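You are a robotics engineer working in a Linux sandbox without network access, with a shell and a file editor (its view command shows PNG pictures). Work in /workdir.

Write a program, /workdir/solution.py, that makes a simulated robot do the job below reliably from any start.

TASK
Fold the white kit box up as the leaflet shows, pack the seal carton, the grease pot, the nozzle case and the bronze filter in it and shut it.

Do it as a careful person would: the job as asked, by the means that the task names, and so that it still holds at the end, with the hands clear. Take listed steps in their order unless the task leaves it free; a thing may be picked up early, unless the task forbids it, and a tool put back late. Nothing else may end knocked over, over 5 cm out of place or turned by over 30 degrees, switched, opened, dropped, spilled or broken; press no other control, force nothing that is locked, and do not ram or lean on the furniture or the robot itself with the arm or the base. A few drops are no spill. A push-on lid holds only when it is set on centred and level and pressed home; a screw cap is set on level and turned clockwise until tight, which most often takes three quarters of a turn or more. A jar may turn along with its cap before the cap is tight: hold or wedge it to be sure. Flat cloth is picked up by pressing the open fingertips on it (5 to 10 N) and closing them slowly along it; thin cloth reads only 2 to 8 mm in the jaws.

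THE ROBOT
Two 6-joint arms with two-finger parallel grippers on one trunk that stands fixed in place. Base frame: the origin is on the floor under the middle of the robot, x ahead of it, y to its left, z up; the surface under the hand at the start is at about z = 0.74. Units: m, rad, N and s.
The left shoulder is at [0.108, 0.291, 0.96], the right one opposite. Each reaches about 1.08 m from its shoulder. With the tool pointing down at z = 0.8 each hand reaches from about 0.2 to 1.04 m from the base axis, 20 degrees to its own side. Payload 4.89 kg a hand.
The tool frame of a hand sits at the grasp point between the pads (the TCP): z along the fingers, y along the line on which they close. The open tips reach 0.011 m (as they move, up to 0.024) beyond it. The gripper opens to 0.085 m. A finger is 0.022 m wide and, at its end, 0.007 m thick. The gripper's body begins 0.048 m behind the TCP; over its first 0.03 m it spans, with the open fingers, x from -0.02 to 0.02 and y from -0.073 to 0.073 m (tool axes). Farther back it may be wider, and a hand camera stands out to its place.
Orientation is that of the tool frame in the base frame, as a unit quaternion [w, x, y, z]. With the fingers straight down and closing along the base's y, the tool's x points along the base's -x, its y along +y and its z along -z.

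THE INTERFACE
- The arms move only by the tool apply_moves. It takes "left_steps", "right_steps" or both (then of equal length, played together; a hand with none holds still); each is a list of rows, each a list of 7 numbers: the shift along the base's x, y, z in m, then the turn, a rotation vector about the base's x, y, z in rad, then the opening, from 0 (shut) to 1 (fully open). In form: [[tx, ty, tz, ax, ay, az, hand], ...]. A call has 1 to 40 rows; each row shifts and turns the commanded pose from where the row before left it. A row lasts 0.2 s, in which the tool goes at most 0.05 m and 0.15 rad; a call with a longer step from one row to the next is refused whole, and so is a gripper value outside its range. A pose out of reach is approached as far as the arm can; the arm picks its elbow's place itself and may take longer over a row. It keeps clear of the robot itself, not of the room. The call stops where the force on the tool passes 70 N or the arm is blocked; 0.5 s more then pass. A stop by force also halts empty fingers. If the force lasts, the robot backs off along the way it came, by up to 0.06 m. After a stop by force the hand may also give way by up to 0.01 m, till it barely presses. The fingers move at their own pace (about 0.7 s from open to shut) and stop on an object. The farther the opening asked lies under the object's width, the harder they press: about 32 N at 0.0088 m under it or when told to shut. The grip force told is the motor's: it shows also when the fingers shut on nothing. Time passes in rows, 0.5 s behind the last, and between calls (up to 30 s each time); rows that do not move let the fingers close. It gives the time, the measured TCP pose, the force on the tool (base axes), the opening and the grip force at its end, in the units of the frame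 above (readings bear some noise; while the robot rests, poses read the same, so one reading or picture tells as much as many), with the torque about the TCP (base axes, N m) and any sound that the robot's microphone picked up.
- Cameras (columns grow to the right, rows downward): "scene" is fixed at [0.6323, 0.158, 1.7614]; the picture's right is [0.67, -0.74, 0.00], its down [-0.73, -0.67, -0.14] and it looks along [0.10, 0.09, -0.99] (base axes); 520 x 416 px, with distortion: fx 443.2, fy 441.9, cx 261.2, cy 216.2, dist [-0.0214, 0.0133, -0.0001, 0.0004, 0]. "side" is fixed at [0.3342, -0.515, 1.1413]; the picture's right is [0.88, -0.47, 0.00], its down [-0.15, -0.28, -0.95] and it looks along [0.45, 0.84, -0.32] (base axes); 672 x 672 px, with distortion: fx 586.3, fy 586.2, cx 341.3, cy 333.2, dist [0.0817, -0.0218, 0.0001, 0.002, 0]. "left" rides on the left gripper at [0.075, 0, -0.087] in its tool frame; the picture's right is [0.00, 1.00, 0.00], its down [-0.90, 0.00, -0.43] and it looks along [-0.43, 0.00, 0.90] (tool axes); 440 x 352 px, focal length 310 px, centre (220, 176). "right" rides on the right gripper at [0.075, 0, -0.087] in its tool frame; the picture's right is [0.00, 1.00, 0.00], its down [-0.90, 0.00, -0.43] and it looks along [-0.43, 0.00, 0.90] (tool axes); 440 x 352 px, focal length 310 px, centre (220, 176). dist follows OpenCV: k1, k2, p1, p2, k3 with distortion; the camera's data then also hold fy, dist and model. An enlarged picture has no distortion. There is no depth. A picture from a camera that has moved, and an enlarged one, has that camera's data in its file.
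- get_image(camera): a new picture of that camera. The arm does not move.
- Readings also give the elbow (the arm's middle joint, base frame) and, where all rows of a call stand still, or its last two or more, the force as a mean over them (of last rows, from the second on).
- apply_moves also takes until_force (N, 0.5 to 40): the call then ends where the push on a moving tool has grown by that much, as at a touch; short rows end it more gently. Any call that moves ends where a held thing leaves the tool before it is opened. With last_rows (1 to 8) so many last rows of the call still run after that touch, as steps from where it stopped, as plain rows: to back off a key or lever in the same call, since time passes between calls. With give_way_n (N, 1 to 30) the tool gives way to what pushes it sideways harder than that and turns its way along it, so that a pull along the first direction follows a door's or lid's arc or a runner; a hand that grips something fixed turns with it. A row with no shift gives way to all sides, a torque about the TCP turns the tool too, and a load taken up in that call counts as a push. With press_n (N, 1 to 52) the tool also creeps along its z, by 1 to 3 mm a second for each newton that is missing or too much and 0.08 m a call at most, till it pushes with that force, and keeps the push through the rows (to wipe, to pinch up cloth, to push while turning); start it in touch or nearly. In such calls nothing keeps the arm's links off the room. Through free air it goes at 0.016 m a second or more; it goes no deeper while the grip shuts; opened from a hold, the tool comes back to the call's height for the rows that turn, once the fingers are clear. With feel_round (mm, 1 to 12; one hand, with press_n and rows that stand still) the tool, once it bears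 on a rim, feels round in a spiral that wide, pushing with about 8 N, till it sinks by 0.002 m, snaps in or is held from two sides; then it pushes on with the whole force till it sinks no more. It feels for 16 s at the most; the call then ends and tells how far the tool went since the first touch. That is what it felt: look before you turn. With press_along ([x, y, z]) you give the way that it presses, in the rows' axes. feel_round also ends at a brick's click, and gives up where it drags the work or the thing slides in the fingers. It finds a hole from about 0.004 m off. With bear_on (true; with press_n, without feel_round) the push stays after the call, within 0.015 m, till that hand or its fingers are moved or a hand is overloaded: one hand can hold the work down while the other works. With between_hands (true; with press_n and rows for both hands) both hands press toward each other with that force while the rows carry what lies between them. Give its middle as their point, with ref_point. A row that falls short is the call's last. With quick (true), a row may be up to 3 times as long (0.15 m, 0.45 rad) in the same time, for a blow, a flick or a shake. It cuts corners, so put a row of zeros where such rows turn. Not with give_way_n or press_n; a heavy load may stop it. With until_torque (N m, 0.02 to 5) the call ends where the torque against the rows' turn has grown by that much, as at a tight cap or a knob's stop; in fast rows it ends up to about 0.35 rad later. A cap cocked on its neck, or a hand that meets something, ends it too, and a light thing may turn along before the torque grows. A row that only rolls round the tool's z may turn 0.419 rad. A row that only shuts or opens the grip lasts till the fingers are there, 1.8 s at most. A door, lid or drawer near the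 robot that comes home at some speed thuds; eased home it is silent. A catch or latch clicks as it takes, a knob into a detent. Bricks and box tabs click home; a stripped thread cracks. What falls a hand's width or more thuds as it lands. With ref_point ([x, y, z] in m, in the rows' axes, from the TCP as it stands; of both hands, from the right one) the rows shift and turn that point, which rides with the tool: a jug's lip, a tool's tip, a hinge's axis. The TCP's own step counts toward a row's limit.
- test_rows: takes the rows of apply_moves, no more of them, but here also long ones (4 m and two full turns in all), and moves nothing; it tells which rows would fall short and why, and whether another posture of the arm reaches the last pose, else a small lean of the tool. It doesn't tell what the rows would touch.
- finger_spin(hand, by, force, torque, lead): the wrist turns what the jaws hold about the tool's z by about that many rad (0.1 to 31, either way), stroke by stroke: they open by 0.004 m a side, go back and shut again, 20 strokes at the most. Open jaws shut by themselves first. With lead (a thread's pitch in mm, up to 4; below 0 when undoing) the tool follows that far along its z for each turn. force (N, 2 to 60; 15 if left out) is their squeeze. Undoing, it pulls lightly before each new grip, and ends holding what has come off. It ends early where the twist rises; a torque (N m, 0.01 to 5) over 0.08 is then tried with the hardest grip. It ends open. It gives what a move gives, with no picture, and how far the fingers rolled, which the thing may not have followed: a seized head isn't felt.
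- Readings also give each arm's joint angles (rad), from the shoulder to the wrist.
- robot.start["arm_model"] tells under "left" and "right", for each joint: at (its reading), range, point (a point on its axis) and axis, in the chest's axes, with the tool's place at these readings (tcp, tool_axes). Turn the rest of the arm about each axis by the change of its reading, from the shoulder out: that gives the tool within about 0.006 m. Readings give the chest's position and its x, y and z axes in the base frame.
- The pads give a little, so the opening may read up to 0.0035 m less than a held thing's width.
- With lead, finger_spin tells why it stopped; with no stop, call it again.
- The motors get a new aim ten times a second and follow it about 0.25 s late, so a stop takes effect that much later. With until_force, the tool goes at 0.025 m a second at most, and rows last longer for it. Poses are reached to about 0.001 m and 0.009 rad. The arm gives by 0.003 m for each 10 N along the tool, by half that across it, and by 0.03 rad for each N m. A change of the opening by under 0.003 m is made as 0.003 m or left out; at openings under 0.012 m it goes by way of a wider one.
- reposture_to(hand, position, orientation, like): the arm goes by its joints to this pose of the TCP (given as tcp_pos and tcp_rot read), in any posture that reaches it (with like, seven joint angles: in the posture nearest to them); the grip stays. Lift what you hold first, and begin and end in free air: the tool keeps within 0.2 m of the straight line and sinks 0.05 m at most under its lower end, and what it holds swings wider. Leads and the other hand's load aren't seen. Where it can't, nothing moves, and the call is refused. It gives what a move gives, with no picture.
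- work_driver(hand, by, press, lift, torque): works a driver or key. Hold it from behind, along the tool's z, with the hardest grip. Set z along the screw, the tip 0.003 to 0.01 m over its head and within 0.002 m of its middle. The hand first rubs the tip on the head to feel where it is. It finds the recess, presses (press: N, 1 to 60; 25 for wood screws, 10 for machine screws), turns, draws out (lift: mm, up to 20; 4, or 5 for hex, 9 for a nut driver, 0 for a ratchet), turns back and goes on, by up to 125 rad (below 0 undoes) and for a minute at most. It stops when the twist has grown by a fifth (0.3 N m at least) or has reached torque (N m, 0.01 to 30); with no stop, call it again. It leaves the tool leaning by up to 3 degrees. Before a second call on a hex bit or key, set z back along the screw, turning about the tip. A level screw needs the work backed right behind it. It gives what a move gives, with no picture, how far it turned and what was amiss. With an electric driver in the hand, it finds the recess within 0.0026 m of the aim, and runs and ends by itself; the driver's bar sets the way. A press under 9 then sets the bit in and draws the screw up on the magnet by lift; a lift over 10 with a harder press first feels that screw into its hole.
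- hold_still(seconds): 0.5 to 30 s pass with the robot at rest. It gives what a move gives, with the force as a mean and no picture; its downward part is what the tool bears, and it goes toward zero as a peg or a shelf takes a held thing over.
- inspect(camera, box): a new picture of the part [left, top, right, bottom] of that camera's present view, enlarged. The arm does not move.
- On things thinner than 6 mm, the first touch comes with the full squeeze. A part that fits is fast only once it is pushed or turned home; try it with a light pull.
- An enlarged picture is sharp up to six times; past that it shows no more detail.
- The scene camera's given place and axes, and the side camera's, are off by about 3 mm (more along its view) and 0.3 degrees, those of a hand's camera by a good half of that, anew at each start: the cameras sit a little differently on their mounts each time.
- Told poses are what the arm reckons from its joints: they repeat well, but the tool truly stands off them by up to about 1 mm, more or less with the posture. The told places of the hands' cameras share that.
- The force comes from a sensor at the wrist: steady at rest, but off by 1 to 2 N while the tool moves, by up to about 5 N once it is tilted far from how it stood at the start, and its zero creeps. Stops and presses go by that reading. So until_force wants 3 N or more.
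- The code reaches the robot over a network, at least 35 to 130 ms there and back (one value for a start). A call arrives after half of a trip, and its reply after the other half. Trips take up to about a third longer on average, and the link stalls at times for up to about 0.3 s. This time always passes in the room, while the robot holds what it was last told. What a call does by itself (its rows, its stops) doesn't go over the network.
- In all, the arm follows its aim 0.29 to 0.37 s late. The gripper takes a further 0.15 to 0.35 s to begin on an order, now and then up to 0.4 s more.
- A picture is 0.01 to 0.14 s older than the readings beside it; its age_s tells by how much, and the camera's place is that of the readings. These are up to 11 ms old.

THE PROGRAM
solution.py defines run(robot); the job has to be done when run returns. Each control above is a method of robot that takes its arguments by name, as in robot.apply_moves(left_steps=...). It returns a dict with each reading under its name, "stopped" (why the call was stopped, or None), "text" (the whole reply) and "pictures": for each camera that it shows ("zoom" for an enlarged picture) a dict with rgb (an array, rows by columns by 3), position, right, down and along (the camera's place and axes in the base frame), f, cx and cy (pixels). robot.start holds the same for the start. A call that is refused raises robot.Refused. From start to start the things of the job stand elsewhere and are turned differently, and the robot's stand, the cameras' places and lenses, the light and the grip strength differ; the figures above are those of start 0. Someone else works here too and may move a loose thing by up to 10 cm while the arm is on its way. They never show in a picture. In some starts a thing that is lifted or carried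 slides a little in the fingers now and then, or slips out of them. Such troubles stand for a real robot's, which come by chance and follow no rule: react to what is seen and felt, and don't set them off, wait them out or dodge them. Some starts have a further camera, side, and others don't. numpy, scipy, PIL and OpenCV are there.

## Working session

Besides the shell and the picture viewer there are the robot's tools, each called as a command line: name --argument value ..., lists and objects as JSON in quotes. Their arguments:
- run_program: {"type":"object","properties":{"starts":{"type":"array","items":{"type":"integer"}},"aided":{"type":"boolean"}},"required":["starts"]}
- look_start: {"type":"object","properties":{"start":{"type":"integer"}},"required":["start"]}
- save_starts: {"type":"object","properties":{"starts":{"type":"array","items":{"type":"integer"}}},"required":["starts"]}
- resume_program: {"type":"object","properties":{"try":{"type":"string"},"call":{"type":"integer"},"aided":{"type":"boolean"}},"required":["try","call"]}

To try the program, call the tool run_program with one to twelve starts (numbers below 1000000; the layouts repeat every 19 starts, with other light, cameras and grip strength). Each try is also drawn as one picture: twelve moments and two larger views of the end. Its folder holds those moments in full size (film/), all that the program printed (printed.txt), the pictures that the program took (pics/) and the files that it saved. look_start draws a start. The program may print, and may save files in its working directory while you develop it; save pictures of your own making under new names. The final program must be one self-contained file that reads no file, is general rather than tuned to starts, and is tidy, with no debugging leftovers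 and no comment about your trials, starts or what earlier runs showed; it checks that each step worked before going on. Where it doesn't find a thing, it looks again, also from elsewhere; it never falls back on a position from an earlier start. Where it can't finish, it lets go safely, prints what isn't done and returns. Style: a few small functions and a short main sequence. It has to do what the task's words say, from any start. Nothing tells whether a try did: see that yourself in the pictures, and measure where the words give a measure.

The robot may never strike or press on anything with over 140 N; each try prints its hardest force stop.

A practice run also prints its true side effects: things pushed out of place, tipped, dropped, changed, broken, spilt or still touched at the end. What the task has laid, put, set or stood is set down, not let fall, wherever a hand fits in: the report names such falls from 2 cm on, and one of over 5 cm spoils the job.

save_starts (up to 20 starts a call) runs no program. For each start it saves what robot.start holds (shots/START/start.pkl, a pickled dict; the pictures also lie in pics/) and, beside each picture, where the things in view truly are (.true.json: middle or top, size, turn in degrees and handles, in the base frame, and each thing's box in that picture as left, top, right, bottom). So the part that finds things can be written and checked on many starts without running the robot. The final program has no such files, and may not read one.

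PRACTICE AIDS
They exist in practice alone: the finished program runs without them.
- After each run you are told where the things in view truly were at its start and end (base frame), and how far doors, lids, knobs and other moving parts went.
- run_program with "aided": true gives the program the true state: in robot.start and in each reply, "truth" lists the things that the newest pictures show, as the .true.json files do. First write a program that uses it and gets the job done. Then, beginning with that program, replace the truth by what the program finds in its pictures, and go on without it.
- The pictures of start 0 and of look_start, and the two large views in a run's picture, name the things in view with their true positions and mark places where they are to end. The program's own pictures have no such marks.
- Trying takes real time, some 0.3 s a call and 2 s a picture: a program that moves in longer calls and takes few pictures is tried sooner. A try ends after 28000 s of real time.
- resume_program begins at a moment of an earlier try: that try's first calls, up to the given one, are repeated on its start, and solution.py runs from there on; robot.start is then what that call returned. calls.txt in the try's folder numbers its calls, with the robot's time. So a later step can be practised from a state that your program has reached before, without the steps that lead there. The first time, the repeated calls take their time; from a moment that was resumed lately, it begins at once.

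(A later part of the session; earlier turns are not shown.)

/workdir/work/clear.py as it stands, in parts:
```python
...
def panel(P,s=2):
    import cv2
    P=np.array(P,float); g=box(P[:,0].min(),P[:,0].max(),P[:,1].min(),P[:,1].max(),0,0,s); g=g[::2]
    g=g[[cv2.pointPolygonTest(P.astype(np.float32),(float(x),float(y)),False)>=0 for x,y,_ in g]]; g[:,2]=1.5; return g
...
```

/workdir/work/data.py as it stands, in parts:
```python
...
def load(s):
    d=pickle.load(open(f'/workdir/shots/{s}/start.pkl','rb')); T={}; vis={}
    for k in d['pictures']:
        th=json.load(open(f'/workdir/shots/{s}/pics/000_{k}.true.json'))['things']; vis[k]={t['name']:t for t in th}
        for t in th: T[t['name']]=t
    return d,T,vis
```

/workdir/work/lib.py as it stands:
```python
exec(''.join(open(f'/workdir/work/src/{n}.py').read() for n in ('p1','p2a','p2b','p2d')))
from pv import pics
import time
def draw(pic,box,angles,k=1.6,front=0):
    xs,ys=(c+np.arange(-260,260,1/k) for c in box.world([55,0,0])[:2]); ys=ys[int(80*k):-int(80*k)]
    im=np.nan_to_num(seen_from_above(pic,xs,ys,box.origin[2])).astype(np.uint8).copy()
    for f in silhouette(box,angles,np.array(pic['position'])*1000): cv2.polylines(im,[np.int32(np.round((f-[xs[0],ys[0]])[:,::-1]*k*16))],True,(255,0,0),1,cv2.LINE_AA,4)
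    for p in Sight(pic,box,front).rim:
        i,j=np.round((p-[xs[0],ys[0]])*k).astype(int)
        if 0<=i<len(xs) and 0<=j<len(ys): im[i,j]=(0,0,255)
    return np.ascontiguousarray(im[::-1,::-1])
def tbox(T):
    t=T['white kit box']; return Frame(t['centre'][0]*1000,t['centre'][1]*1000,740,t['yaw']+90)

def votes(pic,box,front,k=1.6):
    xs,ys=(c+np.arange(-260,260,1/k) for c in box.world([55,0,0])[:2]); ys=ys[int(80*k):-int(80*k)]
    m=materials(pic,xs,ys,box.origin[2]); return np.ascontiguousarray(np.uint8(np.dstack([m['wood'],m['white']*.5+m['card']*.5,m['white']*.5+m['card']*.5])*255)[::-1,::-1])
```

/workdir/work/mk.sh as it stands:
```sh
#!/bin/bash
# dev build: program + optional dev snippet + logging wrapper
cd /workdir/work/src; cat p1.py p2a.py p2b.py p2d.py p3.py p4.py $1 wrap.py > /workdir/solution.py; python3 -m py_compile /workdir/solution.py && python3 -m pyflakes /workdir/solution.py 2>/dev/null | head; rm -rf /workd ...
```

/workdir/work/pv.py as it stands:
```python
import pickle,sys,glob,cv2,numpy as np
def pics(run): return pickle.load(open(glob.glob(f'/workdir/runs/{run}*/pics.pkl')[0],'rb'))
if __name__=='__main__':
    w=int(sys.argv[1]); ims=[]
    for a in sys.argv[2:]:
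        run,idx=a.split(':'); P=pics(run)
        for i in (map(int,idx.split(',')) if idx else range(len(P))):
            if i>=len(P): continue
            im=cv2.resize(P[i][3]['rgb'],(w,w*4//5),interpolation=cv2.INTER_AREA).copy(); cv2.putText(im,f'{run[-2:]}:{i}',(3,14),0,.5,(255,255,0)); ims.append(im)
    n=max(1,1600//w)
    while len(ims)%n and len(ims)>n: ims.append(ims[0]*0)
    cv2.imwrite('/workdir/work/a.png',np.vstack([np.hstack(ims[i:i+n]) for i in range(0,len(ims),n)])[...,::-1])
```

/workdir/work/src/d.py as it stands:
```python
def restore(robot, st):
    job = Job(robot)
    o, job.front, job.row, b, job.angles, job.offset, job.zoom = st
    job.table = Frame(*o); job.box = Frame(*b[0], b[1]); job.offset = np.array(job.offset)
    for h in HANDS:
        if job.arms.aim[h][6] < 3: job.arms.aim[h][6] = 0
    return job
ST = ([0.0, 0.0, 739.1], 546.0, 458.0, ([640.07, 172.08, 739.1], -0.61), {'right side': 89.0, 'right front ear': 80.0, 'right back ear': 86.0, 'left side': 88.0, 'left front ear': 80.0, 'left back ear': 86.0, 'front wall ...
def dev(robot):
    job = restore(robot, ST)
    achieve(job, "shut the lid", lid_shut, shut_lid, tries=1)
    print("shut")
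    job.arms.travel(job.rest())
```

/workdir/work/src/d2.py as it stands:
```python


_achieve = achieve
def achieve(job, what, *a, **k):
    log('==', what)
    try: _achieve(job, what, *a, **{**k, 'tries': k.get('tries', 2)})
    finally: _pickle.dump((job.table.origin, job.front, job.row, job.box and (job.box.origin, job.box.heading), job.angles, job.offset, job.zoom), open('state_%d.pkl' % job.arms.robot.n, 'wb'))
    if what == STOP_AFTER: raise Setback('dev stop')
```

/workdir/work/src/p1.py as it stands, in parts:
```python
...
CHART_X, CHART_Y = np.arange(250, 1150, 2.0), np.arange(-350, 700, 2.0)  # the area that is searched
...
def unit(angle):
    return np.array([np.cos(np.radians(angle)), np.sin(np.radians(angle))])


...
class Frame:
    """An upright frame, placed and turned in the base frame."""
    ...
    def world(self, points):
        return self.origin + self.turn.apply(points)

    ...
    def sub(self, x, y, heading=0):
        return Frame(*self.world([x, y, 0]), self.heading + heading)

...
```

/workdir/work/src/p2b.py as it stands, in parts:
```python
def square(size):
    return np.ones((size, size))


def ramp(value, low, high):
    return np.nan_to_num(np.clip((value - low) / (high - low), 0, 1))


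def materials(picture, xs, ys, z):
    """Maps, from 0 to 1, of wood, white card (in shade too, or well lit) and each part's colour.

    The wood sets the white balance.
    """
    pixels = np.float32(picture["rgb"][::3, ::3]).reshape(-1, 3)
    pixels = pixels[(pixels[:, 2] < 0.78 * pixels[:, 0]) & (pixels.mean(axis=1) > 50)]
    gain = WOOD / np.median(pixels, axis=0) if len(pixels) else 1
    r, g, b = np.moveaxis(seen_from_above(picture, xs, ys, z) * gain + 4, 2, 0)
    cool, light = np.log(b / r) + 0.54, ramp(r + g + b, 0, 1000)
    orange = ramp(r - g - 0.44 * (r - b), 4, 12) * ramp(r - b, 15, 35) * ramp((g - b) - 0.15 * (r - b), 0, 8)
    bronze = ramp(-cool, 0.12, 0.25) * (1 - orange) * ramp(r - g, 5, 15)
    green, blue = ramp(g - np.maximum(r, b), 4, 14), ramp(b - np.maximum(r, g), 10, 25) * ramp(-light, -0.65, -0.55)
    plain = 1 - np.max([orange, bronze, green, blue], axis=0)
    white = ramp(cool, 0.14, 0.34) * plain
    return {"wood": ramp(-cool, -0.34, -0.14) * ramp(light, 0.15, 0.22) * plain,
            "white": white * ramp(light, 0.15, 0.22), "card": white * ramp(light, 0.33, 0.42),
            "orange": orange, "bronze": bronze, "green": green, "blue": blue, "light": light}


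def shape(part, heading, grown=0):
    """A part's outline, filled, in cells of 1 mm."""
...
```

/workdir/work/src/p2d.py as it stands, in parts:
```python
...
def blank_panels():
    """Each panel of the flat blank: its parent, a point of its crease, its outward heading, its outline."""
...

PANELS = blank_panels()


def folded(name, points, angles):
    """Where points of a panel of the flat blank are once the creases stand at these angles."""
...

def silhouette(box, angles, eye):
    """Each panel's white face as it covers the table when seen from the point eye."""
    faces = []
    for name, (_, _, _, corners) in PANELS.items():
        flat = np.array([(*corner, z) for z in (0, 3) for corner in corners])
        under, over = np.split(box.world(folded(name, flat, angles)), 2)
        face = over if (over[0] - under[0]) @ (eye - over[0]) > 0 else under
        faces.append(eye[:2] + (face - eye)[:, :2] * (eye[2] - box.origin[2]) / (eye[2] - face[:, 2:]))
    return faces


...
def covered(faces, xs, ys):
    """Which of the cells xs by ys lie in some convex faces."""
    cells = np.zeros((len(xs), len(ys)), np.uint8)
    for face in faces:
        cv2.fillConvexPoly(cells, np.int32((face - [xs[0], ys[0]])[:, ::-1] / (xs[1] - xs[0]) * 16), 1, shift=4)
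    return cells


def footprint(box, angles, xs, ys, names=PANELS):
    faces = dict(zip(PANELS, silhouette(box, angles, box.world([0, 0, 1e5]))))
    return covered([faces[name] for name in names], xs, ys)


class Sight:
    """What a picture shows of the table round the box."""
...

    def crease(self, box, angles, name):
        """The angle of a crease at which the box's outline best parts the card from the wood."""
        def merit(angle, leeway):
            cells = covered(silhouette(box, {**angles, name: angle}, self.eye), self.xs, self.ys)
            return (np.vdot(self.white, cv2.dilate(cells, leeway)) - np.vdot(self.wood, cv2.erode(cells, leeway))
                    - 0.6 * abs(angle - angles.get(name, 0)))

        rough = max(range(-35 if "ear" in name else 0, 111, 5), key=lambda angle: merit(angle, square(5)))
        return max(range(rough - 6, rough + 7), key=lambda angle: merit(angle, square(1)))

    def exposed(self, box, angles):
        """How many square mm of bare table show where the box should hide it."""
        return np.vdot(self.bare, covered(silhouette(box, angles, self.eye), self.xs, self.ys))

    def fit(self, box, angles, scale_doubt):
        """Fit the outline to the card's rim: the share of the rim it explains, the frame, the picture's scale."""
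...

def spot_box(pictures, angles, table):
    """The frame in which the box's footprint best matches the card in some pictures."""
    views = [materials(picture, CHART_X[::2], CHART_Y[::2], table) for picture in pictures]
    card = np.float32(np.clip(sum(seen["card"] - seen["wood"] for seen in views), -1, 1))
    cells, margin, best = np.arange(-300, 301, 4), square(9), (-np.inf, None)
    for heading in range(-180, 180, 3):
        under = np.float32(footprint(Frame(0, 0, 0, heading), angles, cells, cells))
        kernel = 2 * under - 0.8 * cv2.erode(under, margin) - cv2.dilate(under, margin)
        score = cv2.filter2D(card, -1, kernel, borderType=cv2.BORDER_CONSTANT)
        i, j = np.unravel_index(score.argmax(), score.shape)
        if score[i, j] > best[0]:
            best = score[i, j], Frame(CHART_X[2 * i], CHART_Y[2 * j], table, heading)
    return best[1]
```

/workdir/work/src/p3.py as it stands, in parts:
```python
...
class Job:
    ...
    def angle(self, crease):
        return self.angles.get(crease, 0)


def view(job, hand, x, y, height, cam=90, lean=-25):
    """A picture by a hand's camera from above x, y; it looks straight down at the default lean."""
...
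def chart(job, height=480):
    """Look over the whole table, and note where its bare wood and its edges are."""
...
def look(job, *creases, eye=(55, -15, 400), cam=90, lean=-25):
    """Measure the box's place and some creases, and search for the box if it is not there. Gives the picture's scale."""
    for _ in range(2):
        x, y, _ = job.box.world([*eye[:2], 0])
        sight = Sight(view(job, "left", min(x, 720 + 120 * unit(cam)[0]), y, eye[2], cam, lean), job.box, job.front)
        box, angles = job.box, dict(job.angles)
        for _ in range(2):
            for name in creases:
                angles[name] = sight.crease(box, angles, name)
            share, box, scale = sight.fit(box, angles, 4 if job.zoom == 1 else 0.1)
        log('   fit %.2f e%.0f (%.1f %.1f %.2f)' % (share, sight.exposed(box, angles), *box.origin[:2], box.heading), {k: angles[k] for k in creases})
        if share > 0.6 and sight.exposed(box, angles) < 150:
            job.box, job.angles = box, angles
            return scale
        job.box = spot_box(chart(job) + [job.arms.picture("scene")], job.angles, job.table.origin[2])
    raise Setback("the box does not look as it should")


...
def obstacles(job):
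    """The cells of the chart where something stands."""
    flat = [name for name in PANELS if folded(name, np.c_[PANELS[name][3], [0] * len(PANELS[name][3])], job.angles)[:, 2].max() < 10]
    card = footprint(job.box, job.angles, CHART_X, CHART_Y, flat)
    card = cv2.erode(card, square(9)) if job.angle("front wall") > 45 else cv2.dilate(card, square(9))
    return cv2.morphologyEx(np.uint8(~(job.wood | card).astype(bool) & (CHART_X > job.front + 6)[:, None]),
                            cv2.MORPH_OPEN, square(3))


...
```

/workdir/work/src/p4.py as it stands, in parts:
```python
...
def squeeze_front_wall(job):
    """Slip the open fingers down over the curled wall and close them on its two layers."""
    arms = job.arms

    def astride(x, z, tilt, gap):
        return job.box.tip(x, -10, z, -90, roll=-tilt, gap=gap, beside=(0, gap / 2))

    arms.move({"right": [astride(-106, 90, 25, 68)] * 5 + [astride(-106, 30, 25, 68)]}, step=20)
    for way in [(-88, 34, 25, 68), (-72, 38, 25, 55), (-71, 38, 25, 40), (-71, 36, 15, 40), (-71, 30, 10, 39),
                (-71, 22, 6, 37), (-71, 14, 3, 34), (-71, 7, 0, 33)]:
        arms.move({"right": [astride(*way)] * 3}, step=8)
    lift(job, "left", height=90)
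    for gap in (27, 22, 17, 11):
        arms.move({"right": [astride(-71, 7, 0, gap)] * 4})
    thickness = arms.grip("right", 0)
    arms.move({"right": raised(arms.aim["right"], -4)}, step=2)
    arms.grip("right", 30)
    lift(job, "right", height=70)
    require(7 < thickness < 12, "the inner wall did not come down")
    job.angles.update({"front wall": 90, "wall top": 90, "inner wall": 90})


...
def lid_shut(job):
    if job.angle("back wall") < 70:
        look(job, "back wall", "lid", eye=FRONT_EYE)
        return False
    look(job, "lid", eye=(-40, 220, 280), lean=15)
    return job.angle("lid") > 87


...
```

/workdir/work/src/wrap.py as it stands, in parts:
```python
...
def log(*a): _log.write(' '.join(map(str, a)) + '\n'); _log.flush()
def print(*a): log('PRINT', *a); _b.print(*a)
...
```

View /workdir/work/a.png

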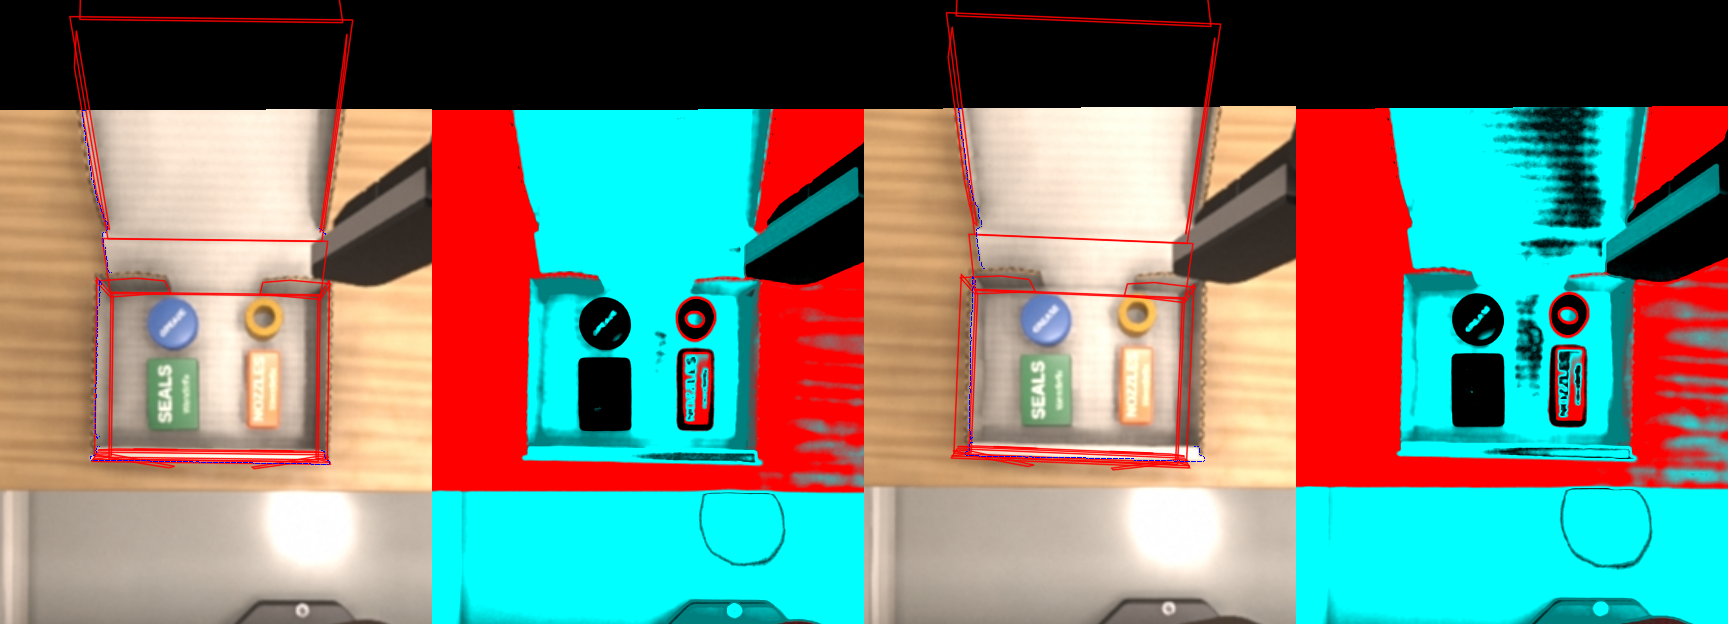

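```bash
cd /workdir/work; python3 - <<'E'
import re
p=open('src/p3.py').read()
old=p[p.index("        box, angles = job.box, dict(job.angles)\n"):p.index("        job.box = spot_box(chart(job) + [job")]
new='''        for shift in ((0, 0), (0, -10), (0, 10), (-10, 0), (10, 0)):
            box, angles = job.box.sub(*shift), dict(job.angles)
            for _ in range(2):
                for name in creases:
                    angles[name] = sight.crease(box, angles, name)
                share, box, scale = sight.fit(box, angles, 4 if job.zoom == 1 else 0.1)
            log('   fit %.2f e%.0f (%.1f %.1f %.2f)' % (share, sight.exposed(box, angles), *box.origin[:2], box.heading), {k: angles[k] for k in creases})
            if share > 0.6 and sight.exposed(box, angles) < 800:
                job.box, job.angles = box, angles
                return scale
'''
p=p.replace(old,new); open('src/p3.py','w').write(p)
p=open('src/p4.py').read()
p=p.replace('''job.angles.update({"front wall": 90, "wall top": 90, "inner wall": 90})''','''job.angles.update(dict.fromkeys(["front wall", "wall top", "inner wall", "left front ear", "right front ear"], 90))''')
open('src/p4.py','w').write(p)
E
./mk.sh d.py
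```

```text
(no output)
```

resume_program --try "059_start19" --call 433 --aided true

```text
start 19: the program ran to its end; ended at 1181 s after 38 calls; force stops 0; side effects: none; picture: runs/061_start19/film.png
truly, at the start (base frame, m): white kit box middle [0.767, 0.197, 0.741], turned -105.0 degrees; seal carton middle [0.62, 0.364, 0.749], turned 58.0 degrees; white kit box inside top [0.769, 0.197, 0.743], turned -105.0 degrees; grease pot middle [0.652, 0.436, 0.75], turned 3.0 degrees; nozzle case middle [0.678, 0.017, 0.749], turned -26.0 degrees; bronze filter middle [0.843, 0.004, 0.751], turned 7.0 degrees; green primer bottle middle [0.603, -0.132, 0.777], turned 22.0 degrees; blue flush bottle middle [0.603, -0.074, 0.782], turned 22.0 degrees; yellow oil bottle middle [0.603, -0.19, 0.779], turned 22.0 degrees; purple threadlocker bottle middle [0.603, -0.248, 0.775], turned 22.0 degrees; red sealant bottle middle [0.603, -0.306, 0.775], turned 22.0 degrees; black caddy middle [0.785, -0.19, 0.753], turned 0.0 degrees; white kit box right front ear middle [0.649, 0.118, 0.741], turned to -0.0 degrees (shut 90.0, open 0.0); white kit box right side middle [0.739, 0.093, 0.741], turned to 0.0 degrees (shut 90.0, open 0.0); white kit box inner wall middle [0.632, 0.234, 0.741], turned to 0.0 degrees (shut 90.0, open 0.0); white kit box left front ear middle [0.706, 0.326, 0.741], turned to -0.0 degrees (shut 90.0, open 0.0)
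truly, at the end (base frame, m): white kit box middle [0.642, 0.173, 0.741], turned -91.0 degrees; seal carton middle [0.624, 0.205, 0.752], turned 1.0 degrees; white kit box inside top [0.643, 0.173, 0.743], turned -91.0 degrees; grease pot middle [0.679, 0.204, 0.753], turned -43.0 degrees; nozzle case middle [0.628, 0.133, 0.752], turned -1.0 degrees; bronze filter middle [0.683, 0.133, 0.754], turned 28.0 degrees; yellow oil bottle middle [0.603, -0.19, 0.779], turned 22.0 degrees; purple threadlocker bottle middle [0.603, -0.248, 0.775], turned 22.0 degrees; green primer bottle middle [0.603, -0.132, 0.777], turned 22.0 degrees; red sealant bottle middle [0.603, -0.306, 0.775], turned 22.0 degrees; blue flush bottle middle [0.603, -0.074, 0.782], turned 22.0 degrees; white kit box left lid wing middle [0.648, 0.254, 0.768], turned to 93.6 degrees (shut 90.0, open 0.0); white kit box left side middle [0.643, 0.259, 0.763], turned to 89.7 degrees (shut 90.0, open 0.0); black caddy middle [0.785, -0.19, 0.753], turned 0.0 degrees; white kit box lid middle [0.649, 0.173, 0.784], turned to 93.5 degrees (shut 90.0, open 0.0); white kit box wall top middle [0.576, 0.174, 0.784], turned to 91.7 degrees (shut 90.0, open 0.0)
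truly, parts that move: white kit box right front ear turns from 90 (shut) to 0 (open) degrees: -0 at the start, -0 to 89.6 on the way, 89.5 at the end; white kit box right side turns from 90 (shut) to 0 (open) degrees: 0 at the start, 0 to 89.4 on the way, 89.4 at the end; white kit box inner wall turns from 90 (shut) to 0 (open) degrees: 0 at the start, 0 to 87.3 on the way, 87.3 at the end; white kit box left front ear turns from 90 (shut) to 0 (open) degrees: -0 at the start, -0 to -0 on the way, -0 at the end; white kit box wall top turns from 90 (shut) to 0 (open) degrees: 91.7 at the start, 91.7 to 91.7 on the way, 91.7 at the end; white kit box front wall turns from 90 (shut) to 0 (open) degrees: 89.3 at the start, 89.3 to 89.6 on the way, 89.3 at the end; white kit box right lid wing turns from 90 (shut) to 0 (open) degrees: 96.2 at the start, 95.2 to 96.2 on the way, 95.2 at the end; white kit box lid flap turns from 90 (shut) to 0 (open) degrees: 55.5 at the start, 55.4 to 104.1 on the way, 85.9 at the end
Trouble (shut the lid): the box does not look as it should.
Traceback (most recent call last):
  File "solution.py", line 1039, in run
    try: (dev if 'dev' in globals() else _run)(spy)
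         ~~~~~~~~~~~~~~~~~~~~~~~~~~~~~~~~~~~~~^^^^^
  File "solution.py", line 995, in dev
    achieve(job, "shut the lid", lid_shut, shut_lid, tries=1)
    ~~~~~~~^^^^^^^^^^^^^^^^^^^^^^^^^^^^^^^^^^^^^^^^^^^^^^^^^^
  File "solution.py", line 959, in achieve
    raise Setback(what)
<run_path>.Setback: shut the lid
```

```bash
cd /workdir/work; W=190 ./lg 061 "" 60
```

```text
   fit 0.99 e340 (639.1 172.9 -0.78) {'back wall': 39, 'lid': 6}
3 1106s travel<shut_lid L(249 11 198.4)F(0 0 0)g0 R(-76 -10 94.4)F(1 -0 0)g0 | TK=56 LS=90 LID=3 RBE=88 LW=94
4 1107s touch<shut_lid R(-76 -10 67.4)F(1 -1 1)g0 | LBE=86
6 1111s shut_lid<dev L(242 10 89.3)F(-0 0 1)g0 R(-76 -10 41.2)F(-1 -3 16)g0 | 
7 1119s shut_lid<dev L(49 9 57.1)F(1 2 4)g0 | FW=90 TK=55 LID=62 RBE=90 LBE=90 BW=91 carton=(624,205,12,y1,t0)
8 1121s shut_lid<dev L(64 9 46.3)F(-0 1 17)g0 | FW=89 LID=69 BW=89
9 1122s shut_lid<dev R(-77 -10 44.5)F(1 -1 0)g0 | LID=70 RBE=89 LBE=89
10 1124s travel<shut_lid R(-89 -10 93.5)F(0 -0 0)g0 | LID=71
11 1128s shut_lid<dev R(-61 -9 68.1)F(-4 0 2)g0 | TK=99 LID=74 BW=86
12 1131s shut_lid<dev L(67 9 45.5)F(5 2 16)g0 R(-63 -9 49.4)F(-3 -1 1)g0 | TK=104 LID=82
13 1133s shut_lid<dev L(67 9 45.6)F(5 1 20)g0 | 
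14 1134s shut_lid<dev R(-112 -10 113.5)F(1 -0 -0)g0 | TK=91 LID=85
15 1136s shut_lid<dev L(65 9 44.3)F(2 2 19)g0 | RW=95 TK=88 LID=91 BW=87 carton=(624,204,12,y1,t0)
16 1138s shut_lid<dev R(-37 -10 68.9)F(1 -1 1)g0 | 
17 1140s shut_lid<dev R(-37 -10 51.0)F(1 -0 1)g0 | TK=86 LID=93
18 1143s shut_lid<dev L(98 20 139.4)F(-0 1 1)g0 | LID=94 carton=(624,205,12,y1,t0) filter=(683,133,14,y28,t0)
   fit 0.80 e2347 (642.2 177.5 -0.96) {'lid': 88}
   fit 0.80 e2347 (642.2 177.5 -0.96) {'lid': 88}
   fit 0.73 e2363 (642.2 177.4 -0.93) {'lid': 87}
   fit 0.80 e2347 (642.2 177.5 -0.96) {'lid': 88}
   fit 0.75 e2332 (642.2 176.3 -0.98) {'lid': 88}
   fit 0.00 e0 (646.0 174.0 174.00) {'lid': 90}
   fit 0.00 e0 (647.0 183.9 174.00) {'lid': 90}
   fit 0.00 e0 (645.0 164.1 174.00) {'lid': 90}
   fit 0.00 e0 (655.9 173.0 174.00) {'lid': 90}
   fit 0.00 e0 (636.1 175.0 174.00) {'lid': 90}
PRINT Trouble (shut the lid): the box does not look as it should.
PRINT Traceback (most recent call last):
  File "solution.py", line 1039, in run
    try: (dev if 'dev' in globals() else _run)(spy)
         ~~~~~~~~~~~~~~~~~~~~~~~~~~~~~~~~~~~~~^^^^^
  File "solution.py", line 995, in dev
    achieve(job, "shut the lid", lid_shut, shut_lid, tries=1)
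    ~~~~~~~^^^^^^^^^^^^^^^^^^^^^^^^^^^^^^^^^^^^^^^^^^^^^^^^^^
  File "solution.py", line 959, in achieve
    raise Setback(what)
<run_path>.Setback: shut the lid
```

```bash
cd /workdir/work; cat > t1.py <<'E'
exec(open('lib.py').read())
import pickle
o,f,r,b,a,off,z=pickle.load(open('/workdir/runs/059_start19/state_433.pkl','rb'))
P=pics('061')
ims=[]
A={**a,'back wall':90,'lid':88,'tuck':90,'left front ear':90,'right front ear':90}
for i,box in ((1,Frame(642.2,177.5,o[2],-.96)),):
    p=dict(P[i][3]); p['position']=p['position']+np.array(off)/1000; p['f']/=z
    ims+=[draw(p,box,A,1.2,f),votes(p,box,f,1.2)]
h=ims[0].shape[0]
ims.append(cv2.resize(P[1][3]['rgb'],(h*5//4,h)))
cv2.imwrite('a.png',np.hstack(ims)[...,::-1])
E
python3 t1.py
```

```text
(no output)
```

View /workdir/work/a.png

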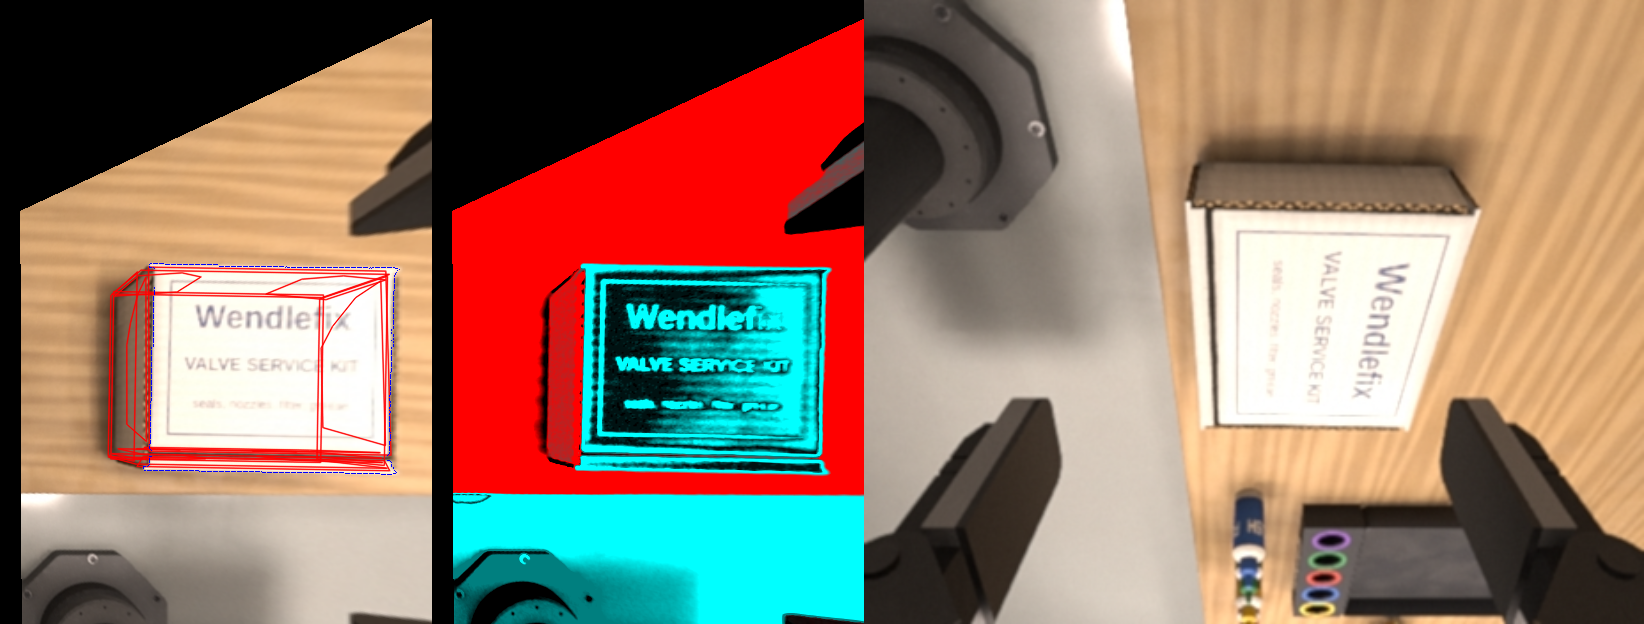

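```bash
cd /workdir/work; python3 - <<'E'
p=open('src/p2b.py').read()
p=p.replace('''    green, blue = ramp(g - np.maximum(r, b), 4, 14), ramp(b - np.maximum(r, g), 10, 25) * ramp(-light, -0.65, -0.55)
''','''    glare = ramp(light, 0.55, 0.65)
    green, blue = ramp(g - np.maximum(r, b), 4, 14) * (1 - glare), ramp(b - np.maximum(r, g), 10, 25) * (1 - glare)
''')
open('src/p2b.py','w').write(p)
p=open('src/p2d.py').read()
p=p.replace('''def silhouette(box, angles, eye):
    """Each panel's white face as it covers the table when seen from the point eye."""
    faces = []
    for name, (_, _, _, corners) in PANELS.items():
        flat = np.array([(*corner, z) for z in (0, 3) for corner in corners])
''','''def lying(angles):
    """The names of the panels that lie on the table."""
    return [name for name, panel in PANELS.items() if folded(name, np.insert(panel[3], 2, 0, 1), angles)[:, 2].max() < 10]


def silhouette(box, angles, eye, names=PANELS):
    """Each panel's white face as it covers the table when seen from the point eye."""
    faces = []
    for name in names:
        flat = np.array([(*corner, z) for z in (0, 3) for corner in PANELS[name][3]])
''')
p=p.replace('''    faces = dict(zip(PANELS, silhouette(box, angles, box.world([0, 0, 1e5]))))
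    return covered([faces[name] for name in names], xs, ys)
''','''    return covered(silhouette(box, angles, box.world([0, 0, 1e5]), names), xs, ys)
''')
p=p.replace('''        """How many square mm of bare table show where the box should hide it."""
        return np.vdot(self.bare, covered(silhouette(box, angles, self.eye), self.xs, self.ys))
''','''        """How many square mm of bare table show where card should lie. Raised panels can look like wood."""
        flat, upright = (covered(silhouette(box, angles, self.eye, names), self.xs, self.ys)
                         for names in (lying(angles), PANELS.keys() - lying(angles)))
        return self.bare[flat > upright].sum()
''')
open('src/p2d.py','w').write(p)
p=open('src/p3.py').read()
old=p[p.index("    flat = [name for name in PANELS if folded"):p.index("    card = cv2.erode(card, square(9)) if")]
p=p.replace(old,"    card = footprint(job.box, job.angles, CHART_X, CHART_Y, lying(job.angles))\n")
p=p.replace("sight.exposed(box, angles) < 800","sight.exposed(box, angles) < 400")
open('src/p3.py','w').write(p)
p=open('src/p4.py').read()
p=p.replace('return job.angle("lid") > 87','return job.angle("lid") > 84')
open('src/p4.py','w').write(p)
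E
cat > t1.py <<'E'
exec(open('lib.py').read())
import pickle
o,f,r,b,a,off,z=pickle.load(open('/workdir/runs/059_start19/state_433.pkl','rb'))
a.update({'left front ear':90,'right front ear':90})
def S(run,i,box):
    p=dict(pics(run)[i][3]); p['position']=p['position']+np.array(off)/1000; p['f']/=z
    return Sight(p,box,f)
for i,box,ang in ((0,Frame(639.8,171.9,o[2],-.69),{'back wall':39,'lid':6}),(5,Frame(636.8,180.9,o[2],-2.38),{'back wall':35,'lid':6})):
    print(S('060',i,box).exposed(box,{**a,**ang}))
box=Frame(639.8,171.9,o[2],-.69); s=S('061',1,box); A={**a,'back wall':90,'lid':90,'tuck':90}
for _ in range(2):
    A['lid']=s.crease(box,A,'lid'); sh,box,_=s.fit(box,A,.1); print(A['lid'],sh,box.origin,box.heading,s.exposed(box,A))
E
python3 t1.py; cd src; (cat d2.py; echo 'STOP_AFTER = ""') > d.py; ../mk.sh d.py
```

```text
71.49712
43.158627
90 0.8018741633199464 [642.06649125 175.86078208 739.1000484 ] -1.0290886979480471 48.014137
88 0.7550200803212851 [642.05000971 176.54997266 739.1000484 ] -1.0204752433000226 55.24757
```

```bash
cd /workdir/work; python3 - <<'E'
p=open('src/p2d.py').read()
old=p[p.index("    def crease(self"):p.index("        rough = max(range(-35")]
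p=p.replace(old,'''    def agreement(self, box, angles, leeway=1):
        """How many more square mm of card than of wood lie within the box's outline."""
        cells = covered(silhouette(box, angles, self.eye), self.xs, self.ys)
        return np.vdot(self.white, cv2.dilate(cells, square(leeway))) - np.vdot(self.wood, cv2.erode(cells, square(leeway)))

    def crease(self, box, angles, name):
        """The angle of a crease at which the box's outline best parts the card from the wood."""
        def merit(angle, leeway):
            return self.agreement(box, {**angles, name: angle}, leeway) - 0.6 * abs(angle - angles.get(name, 0))

''').replace("merit(angle, square(5))","merit(angle, 5)").replace("merit(angle, square(1))","merit(angle, 1)")
p=p.replace('''

def spot_box(''','''
    def match(self, box, angles, creases, scale_doubt):
        """Measure some creases and the box's place by turns."""
        for _ in range(2):
            for name in creases:
                angles = {**angles, name: self.crease(box, angles, name)}
            share, box, scale = self.fit(box, angles, scale_doubt)
        return Match(box, angles, scale, share > 0.6 and self.exposed(box, angles) < 400)


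def spot_box(''')
p=p.replace("            share, box, scale = self.fit(box, angles, scale_doubt)\n","            share, box, scale = self.fit(box, angles, scale_doubt)\n        log('   fit %.2f e%.0f (%.1f %.1f %.2f)' % (share, self.exposed(box, angles), *box.origin[:2], box.heading), {k: angles[k] for k in creases})\n")
p=p.replace("PANELS = blank_panels()\n",'PANELS = blank_panels()\nMatch = namedtuple("Match", "box angles scale sound")\n')
open('src/p2d.py','w').write(p)
p=open('src/p3.py').read()
old=p[p.index("    for _ in range(2):\n        x, y, _ = job.box.world([*eye"):p.index("        job.box = spot_box(chart(job) + [job")]
p=p.replace(old,'''    for shifts in ([(0, 0)], [(0, 0), (0, -10), (0, 10), (-10, 0), (10, 0)]):
        x, y, _ = job.box.world([*eye[:2], 0])
        sight = Sight(view(job, "left", min(x, 720 + 120 * unit(cam)[0]), y, eye[2], cam, lean), job.box, job.front)
        matches = [sight.match(job.box.sub(*shift), job.angles, creases, 4 if job.zoom == 1 else 0.1) for shift in shifts]
        best = max(matches, key=lambda match: (match.sound, sight.agreement(match.box, match.angles)))
        if best.sound:
            job.box, job.angles = best.box, best.angles
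            return best.scale
''')
open('src/p3.py','w').write(p)
E
cat > t1.py <<'E'
exec(open('lib.py').read())
log=print
import pickle
o,f,r,b,a,off,z=pickle.load(open('/workdir/runs/059_start19/state_433.pkl','rb'))
a.update({'left front ear':90,'right front ear':90})
def S(run,i,box):
    p=dict(pics(run)[i][3]); p['position']=p['position']+np.array(off)/1000; p['f']/=z
    return Sight(p,box,f)
box=Frame(636.8,180.9,o[2],-2.38); s=S('060',5,box)
for sh in [(0, 0), (0, -10), (0, 10), (-10, 0), (10, 0)]:
    m=s.match(box.sub(*sh),a,('back wall','lid'),.1); print(s.agreement(m.box,m.angles))
E
python3 t1.py; cd src; (cat d2.py; echo 'STOP_AFTER = ""') > d.py; ../mk.sh d.py
```

```text
   fit 0.87 e43 (635.9 181.5 -1.37) {'back wall': 28, 'lid': 5}
42880.273
   fit 0.94 e43 (635.9 174.3 -0.76) {'back wall': 40, 'lid': 4}
46317.37
   fit 0.88 e219 (636.6 182.3 0.31) {'back wall': 10, 'lid': 9}
41650.953
   fit 0.88 e43 (638.8 182.3 -1.38) {'back wall': 25, 'lid': 7}
43029.25
   fit 0.88 e43 (636.0 181.2 -1.66) {'back wall': 31, 'lid': 5}
43219.934
```

run_program --starts '[35,26,32]' --aided true

```text
start 35: the program ran to its end; ended at 1131 s after 474 calls; force stops 0; side effects: none; picture: runs/062_start35/film.png
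truly, at the start (base frame, m): white kit box middle [0.658, 0.165, 0.741], turned -81.0 degrees; seal carton middle [0.609, 0.364, 0.749], turned 140.0 degrees; white kit box inside top [0.659, 0.165, 0.743], turned -81.0 degrees; grease pot middle [0.787, 0.354, 0.75], turned 123.0 degrees; nozzle case middle [0.74, -0.039, 0.749], turned -138.0 degrees; bronze filter middle [0.874, -0.071, 0.751], turned 142.0 degrees; blue flush bottle middle [0.603, -0.124, 0.782], turned 22.0 degrees; green primer bottle middle [0.603, -0.182, 0.777], turned 22.0 degrees; yellow oil bottle middle [0.603, -0.24, 0.779], turned 22.0 degrees; white kit box right front ear middle [0.583, 0.043, 0.741], turned to -0.0 degrees (shut 90.0, open 0.0); purple threadlocker bottle middle [0.603, -0.298, 0.775], turned 22.0 degrees; white kit box right side middle [0.675, 0.058, 0.741], turned to 0.0 degrees (shut 90.0, open 0.0); white kit box left side middle [0.64, 0.271, 0.741], turned to 0.0 degrees (shut 90.0, open 0.0); black caddy middle [0.785, -0.24, 0.753], turned 0.0 degrees; red sealant bottle middle [0.603, -0.356, 0.775], turned 22.0 degrees; white kit box left front ear middle [0.548, 0.256, 0.741], turned to -0.0 degrees (shut 90.0, open 0.0)
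truly, at the end (base frame, m): white kit box middle [0.641, 0.164, 0.741], turned -87.0 degrees; seal carton middle [0.622, 0.197, 0.752], turned -178.0 degrees; white kit box inside top [0.643, 0.164, 0.743], turned -87.0 degrees; grease pot middle [0.679, 0.198, 0.753], turned 124.0 degrees; nozzle case middle [0.632, 0.123, 0.752], turned -177.0 degrees; bronze filter middle [0.686, 0.127, 0.754], turned -141.0 degrees; yellow oil bottle middle [0.603, -0.24, 0.779], turned 22.0 degrees; green primer bottle middle [0.603, -0.182, 0.777], turned 22.0 degrees; purple threadlocker bottle middle [0.603, -0.298, 0.775], turned 22.0 degrees; blue flush bottle middle [0.603, -0.124, 0.782], turned 22.0 degrees; white kit box left front ear middle [0.572, 0.221, 0.763], turned to 89.5 degrees (shut 90.0, open 0.0); red sealant bottle middle [0.603, -0.356, 0.775], turned 22.0 degrees; white kit box wall top middle [0.575, 0.161, 0.784], turned to 91.3 degrees (shut 90.0, open 0.0); white kit box left side middle [0.637, 0.251, 0.763], turned to 89.7 degrees (shut 90.0, open 0.0); white kit box left lid wing middle [0.642, 0.245, 0.768], turned to 93.9 degrees (shut 90.0, open 0.0); white kit box front wall middle [0.572, 0.161, 0.763], turned to 89.3 degrees (shut 90.0, open 0.0)
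truly, parts that move: white kit box right front ear turns from 90 (shut) to 0 (open) degrees: -0 at the start, -40.6 to 168.9 on the way, 89.5 at the end; white kit box right side turns from 90 (shut) to 0 (open) degrees: 0 at the start, 0 to 149.5 on the way, 89.5 at the end; white kit box left side turns from 90 (shut) to 0 (open) degrees: 0 at the start, 0 to 150.9 on the way, 89.7 at the end; white kit box left front ear turns from 90 (shut) to 0 (open) degrees: -0 at the start, -46 to 168.1 on the way, 89.5 at the end; white kit box inner wall turns from 90 (shut) to 0 (open) degrees: -0 at the start, -0.4 to 108.9 on the way, 87.7 at the end; white kit box wall top turns from 90 (shut) to 0 (open) degrees: -0 at the start, -0.8 to 97.7 on the way, 91.3 at the end; white kit box front wall turns from 90 (shut) to 0 (open) degrees: -0 at the start, -0.1 to 90.2 on the way, 89.3 at the end; white kit box left back ear turns from 90 (shut) to 0 (open) degrees: 0 at the start, -46 to 166.7 on the way, 89.3 at the end
The box is folded, packed and shut.

start 26: the program ran to its end; ended at 1092 s after 475 calls; force stops 1, the hardest at 70 N; side effects: none; picture: runs/062_start26/film.png
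truly, at the start (base frame, m): white kit box middle [0.647, 0.076, 0.741], turned -101.0 degrees; seal carton middle [0.645, 0.393, 0.749], turned -2.0 degrees; white kit box inside top [0.649, 0.076, 0.743], turned -101.0 degrees; grease pot middle [0.7, 0.288, 0.75], turned 132.0 degrees; nozzle case middle [0.506, -0.065, 0.749], turned -21.0 degrees; bronze filter middle [0.76, -0.071, 0.753], turned 65.0 degrees; blue flush bottle middle [0.503, -0.124, 0.782], turned 22.0 degrees; green primer bottle middle [0.503, -0.182, 0.777], turned 22.0 degrees; yellow oil bottle middle [0.503, -0.24, 0.779], turned 22.0 degrees; white kit box left front ear middle [0.577, 0.2, 0.741], turned to 0.0 degrees (shut 90.0, open 0.0); white kit box right front ear middle [0.535, -0.012, 0.741], turned to -0.0 degrees (shut 90.0, open 0.0); white kit box right side middle [0.626, -0.03, 0.741], turned to 0.0 degrees (shut 90.0, open 0.0); purple threadlocker bottle middle [0.503, -0.298, 0.775], turned 22.0 degrees; black caddy middle [0.685, -0.24, 0.753], turned 0.0 degrees; white kit box left side middle [0.668, 0.182, 0.741], turned to 0.0 degrees (shut 90.0, open 0.0); white kit box right back ear middle [0.714, -0.048, 0.742], turned to 0.0 degrees (shut 90.0, open 0.0)
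truly, at the end (base frame, m): white kit box middle [0.532, 0.159, 0.741], turned -90.0 degrees; seal carton middle [0.516, 0.194, 0.752], turned 1.0 degrees; white kit box inside top [0.534, 0.159, 0.743], turned -90.0 degrees; grease pot middle [0.572, 0.194, 0.753], turned 135.0 degrees; nozzle case middle [0.52, 0.121, 0.752], turned -179.0 degrees; bronze filter middle [0.575, 0.122, 0.754], turned 104.0 degrees; yellow oil bottle middle [0.503, -0.24, 0.779], turned 22.0 degrees; green primer bottle middle [0.503, -0.182, 0.777], turned 22.0 degrees; purple threadlocker bottle middle [0.503, -0.298, 0.775], turned 22.0 degrees; blue flush bottle middle [0.503, -0.124, 0.782], turned 22.0 degrees; white kit box left lid wing middle [0.536, 0.24, 0.77], turned to 93.4 degrees (shut 90.0, open 0.0); white kit box left side middle [0.532, 0.245, 0.763], turned to 89.3 degrees (shut 90.0, open 0.0); red sealant bottle middle [0.503, -0.356, 0.775], turned 22.0 degrees; white kit box left front ear middle [0.466, 0.218, 0.763], turned to 89.5 degrees (shut 90.0, open 0.0); white kit box wall top middle [0.466, 0.158, 0.784], turned to 91.1 degrees (shut 90.0, open 0.0); white kit box lid flap middle [0.475, 0.158, 0.77], turned to 87.4 degrees (shut 90.0, open 0.0)
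truly, parts that move: white kit box left front ear turns from 90 (shut) to 0 (open) degrees: 0 at the start, -41.3 to 170.1 on the way, 89.5 at the end; white kit box right front ear turns from 90 (shut) to 0 (open) degrees: -0 at the start, -35 to 168.4 on the way, 89.5 at the end; white kit box right side turns from 90 (shut) to 0 (open) degrees: 0 at the start, 0 to 148.1 on the way, 89.2 at the end; white kit box left side turns from 90 (shut) to 0 (open) degrees: 0 at the start, 0 to 149.6 on the way, 89.3 at the end; white kit box right back ear turns from 90 (shut) to 0 (open) degrees: 0 at the start, -35 to 168.9 on the way, 89.5 at the end; white kit box inner wall turns from 90 (shut) to 0 (open) degrees: 0 at the start, -0.6 to 109.4 on the way, 87.9 at the end; white kit box wall top turns from 90 (shut) to 0 (open) degrees: 0 at the start, -1 to 97.4 on the way, 91.1 at the end; white kit box front wall turns from 90 (shut) to 0 (open) degrees: -0 at the start, -0.1 to 89.9 on the way, 89.3 at the end
Trouble (set the parts aside): stopped in row 26 (left hand): the held thing left the tool; the commanded pose is now the measured one.
Trouble (raise the lid): stopped in row 4 (right hand): the force on the tool passed its limit at 70 N (the readings are from after the stop) (hand on the other arm); the commanded pose is now the measured one.
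The box is folded, packed and shut.

start 32: the program ran to its end; ended at 718 s after 316 calls; force stops 0; side effects: none; picture: runs/062_start32/film.png
truly, at the start (base frame, m): white kit box middle [0.837, 0.146, 0.742], turned 71.0 degrees; seal carton middle [0.692, 0.394, 0.749], turned 32.0 degrees; white kit box inside top [0.835, 0.147, 0.743], turned 71.0 degrees; grease pot middle [0.901, 0.353, 0.75], turned 134.0 degrees; nozzle case middle [0.683, -0.038, 0.749], turned 120.0 degrees; bronze filter middle [0.792, -0.012, 0.751], turned 145.0 degrees; blue flush bottle middle [0.603, -0.124, 0.782], turned 22.0 degrees; green primer bottle middle [0.603, -0.182, 0.777], turned 22.0 degrees; yellow oil bottle middle [0.603, -0.24, 0.779], turned 22.0 degrees; purple threadlocker bottle middle [0.603, -0.298, 0.775], turned 22.0 degrees; white kit box left lid wing middle [0.636, 0.112, 0.741], turned to 0.0 degrees (shut 90.0, open 0.0); white kit box left back ear middle [0.717, 0.074, 0.742], turned to 0.0 degrees (shut 90.0, open 0.0); black caddy middle [0.785, -0.24, 0.753], turned 0.0 degrees; white kit box lid flap middle [0.594, 0.23, 0.741], turned to 0.0 degrees (shut 90.0, open 0.0); red sealant bottle middle [0.603, -0.356, 0.775], turned 22.0 degrees; white kit box left side middle [0.802, 0.044, 0.742], turned to -0.0 degrees (shut 90.0, open 0.0)
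truly, at the end (base frame, m): white kit box middle [0.644, 0.159, 0.742], turned -88.0 degrees; seal carton middle [0.692, 0.394, 0.749], turned 32.0 degrees; white kit box inside top [0.646, 0.159, 0.743], turned -88.0 degrees; grease pot middle [0.596, 0.404, 0.75], turned -177.0 degrees; nozzle case middle [0.865, 0.405, 0.749], turned 90.0 degrees; bronze filter middle [0.785, 0.408, 0.751], turned -170.0 degrees; yellow oil bottle middle [0.603, -0.24, 0.779], turned 22.0 degrees; green primer bottle middle [0.603, -0.182, 0.777], turned 22.0 degrees; purple threadlocker bottle middle [0.603, -0.298, 0.775], turned 22.0 degrees; blue flush bottle middle [0.603, -0.124, 0.782], turned 22.0 degrees; white kit box left front ear middle [0.575, 0.216, 0.762], turned to 86.1 degrees (shut 90.0, open 0.0); red sealant bottle middle [0.603, -0.356, 0.775], turned 22.0 degrees; white kit box left side middle [0.642, 0.245, 0.763], turned to 91.2 degrees (shut 90.0, open 0.0); white kit box inner wall middle [0.504, 0.155, 0.745], turned to -0.3 degrees (shut 90.0, open 0.0); white kit box wall top middle [0.529, 0.156, 0.744], turned to -0.7 degrees (shut 90.0, open 0.0); white kit box front wall middle [0.554, 0.156, 0.743], turned to 3.0 degrees (shut 90.0, open 0.0)
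truly, parts that move: white kit box left lid wing turns from 90 (shut) to 0 (open) degrees: 0 at the start, 0 to 1.1 on the way, 0.9 at the end; white kit box left back ear turns from 90 (shut) to 0 (open) degrees: 0 at the start, -55.3 to 168.7 on the way, 86.3 at the end; white kit box lid flap turns from 90 (shut) to 0 (open) degrees: 0 at the start, 0 to 0.6 on the way, 0.6 at the end; white kit box left side turns from 90 (shut) to 0 (open) degrees: -0 at the start, -0.1 to 153.4 on the way, 91.2 at the end; white kit box right lid wing turns from 90 (shut) to 0 (open) degrees: 0 at the start, 0 to 0.3 on the way, 0.3 at the end; white kit box lid turns from 90 (shut) to 0 (open) degrees: 0 at the start, -0.1 to 0.1 on the way, -0.1 at the end; white kit box right back ear turns from 90 (shut) to 0 (open) degrees: 0 at the start, -27.9 to 171.8 on the way, 88.4 at the end; white kit box back wall turns from 90 (shut) to 0 (open) degrees: -0 at the start, -0.1 to 0.2 on the way, 0.1 at the end
Trouble (set the parts aside): the grease pot is not where it was.
Trouble (lock the front wall): the flap slipped off the fingers.
Trouble (lock the front wall): the flap slipped off the fingers.
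Not done: lock the front wall, and all that follows it.
```

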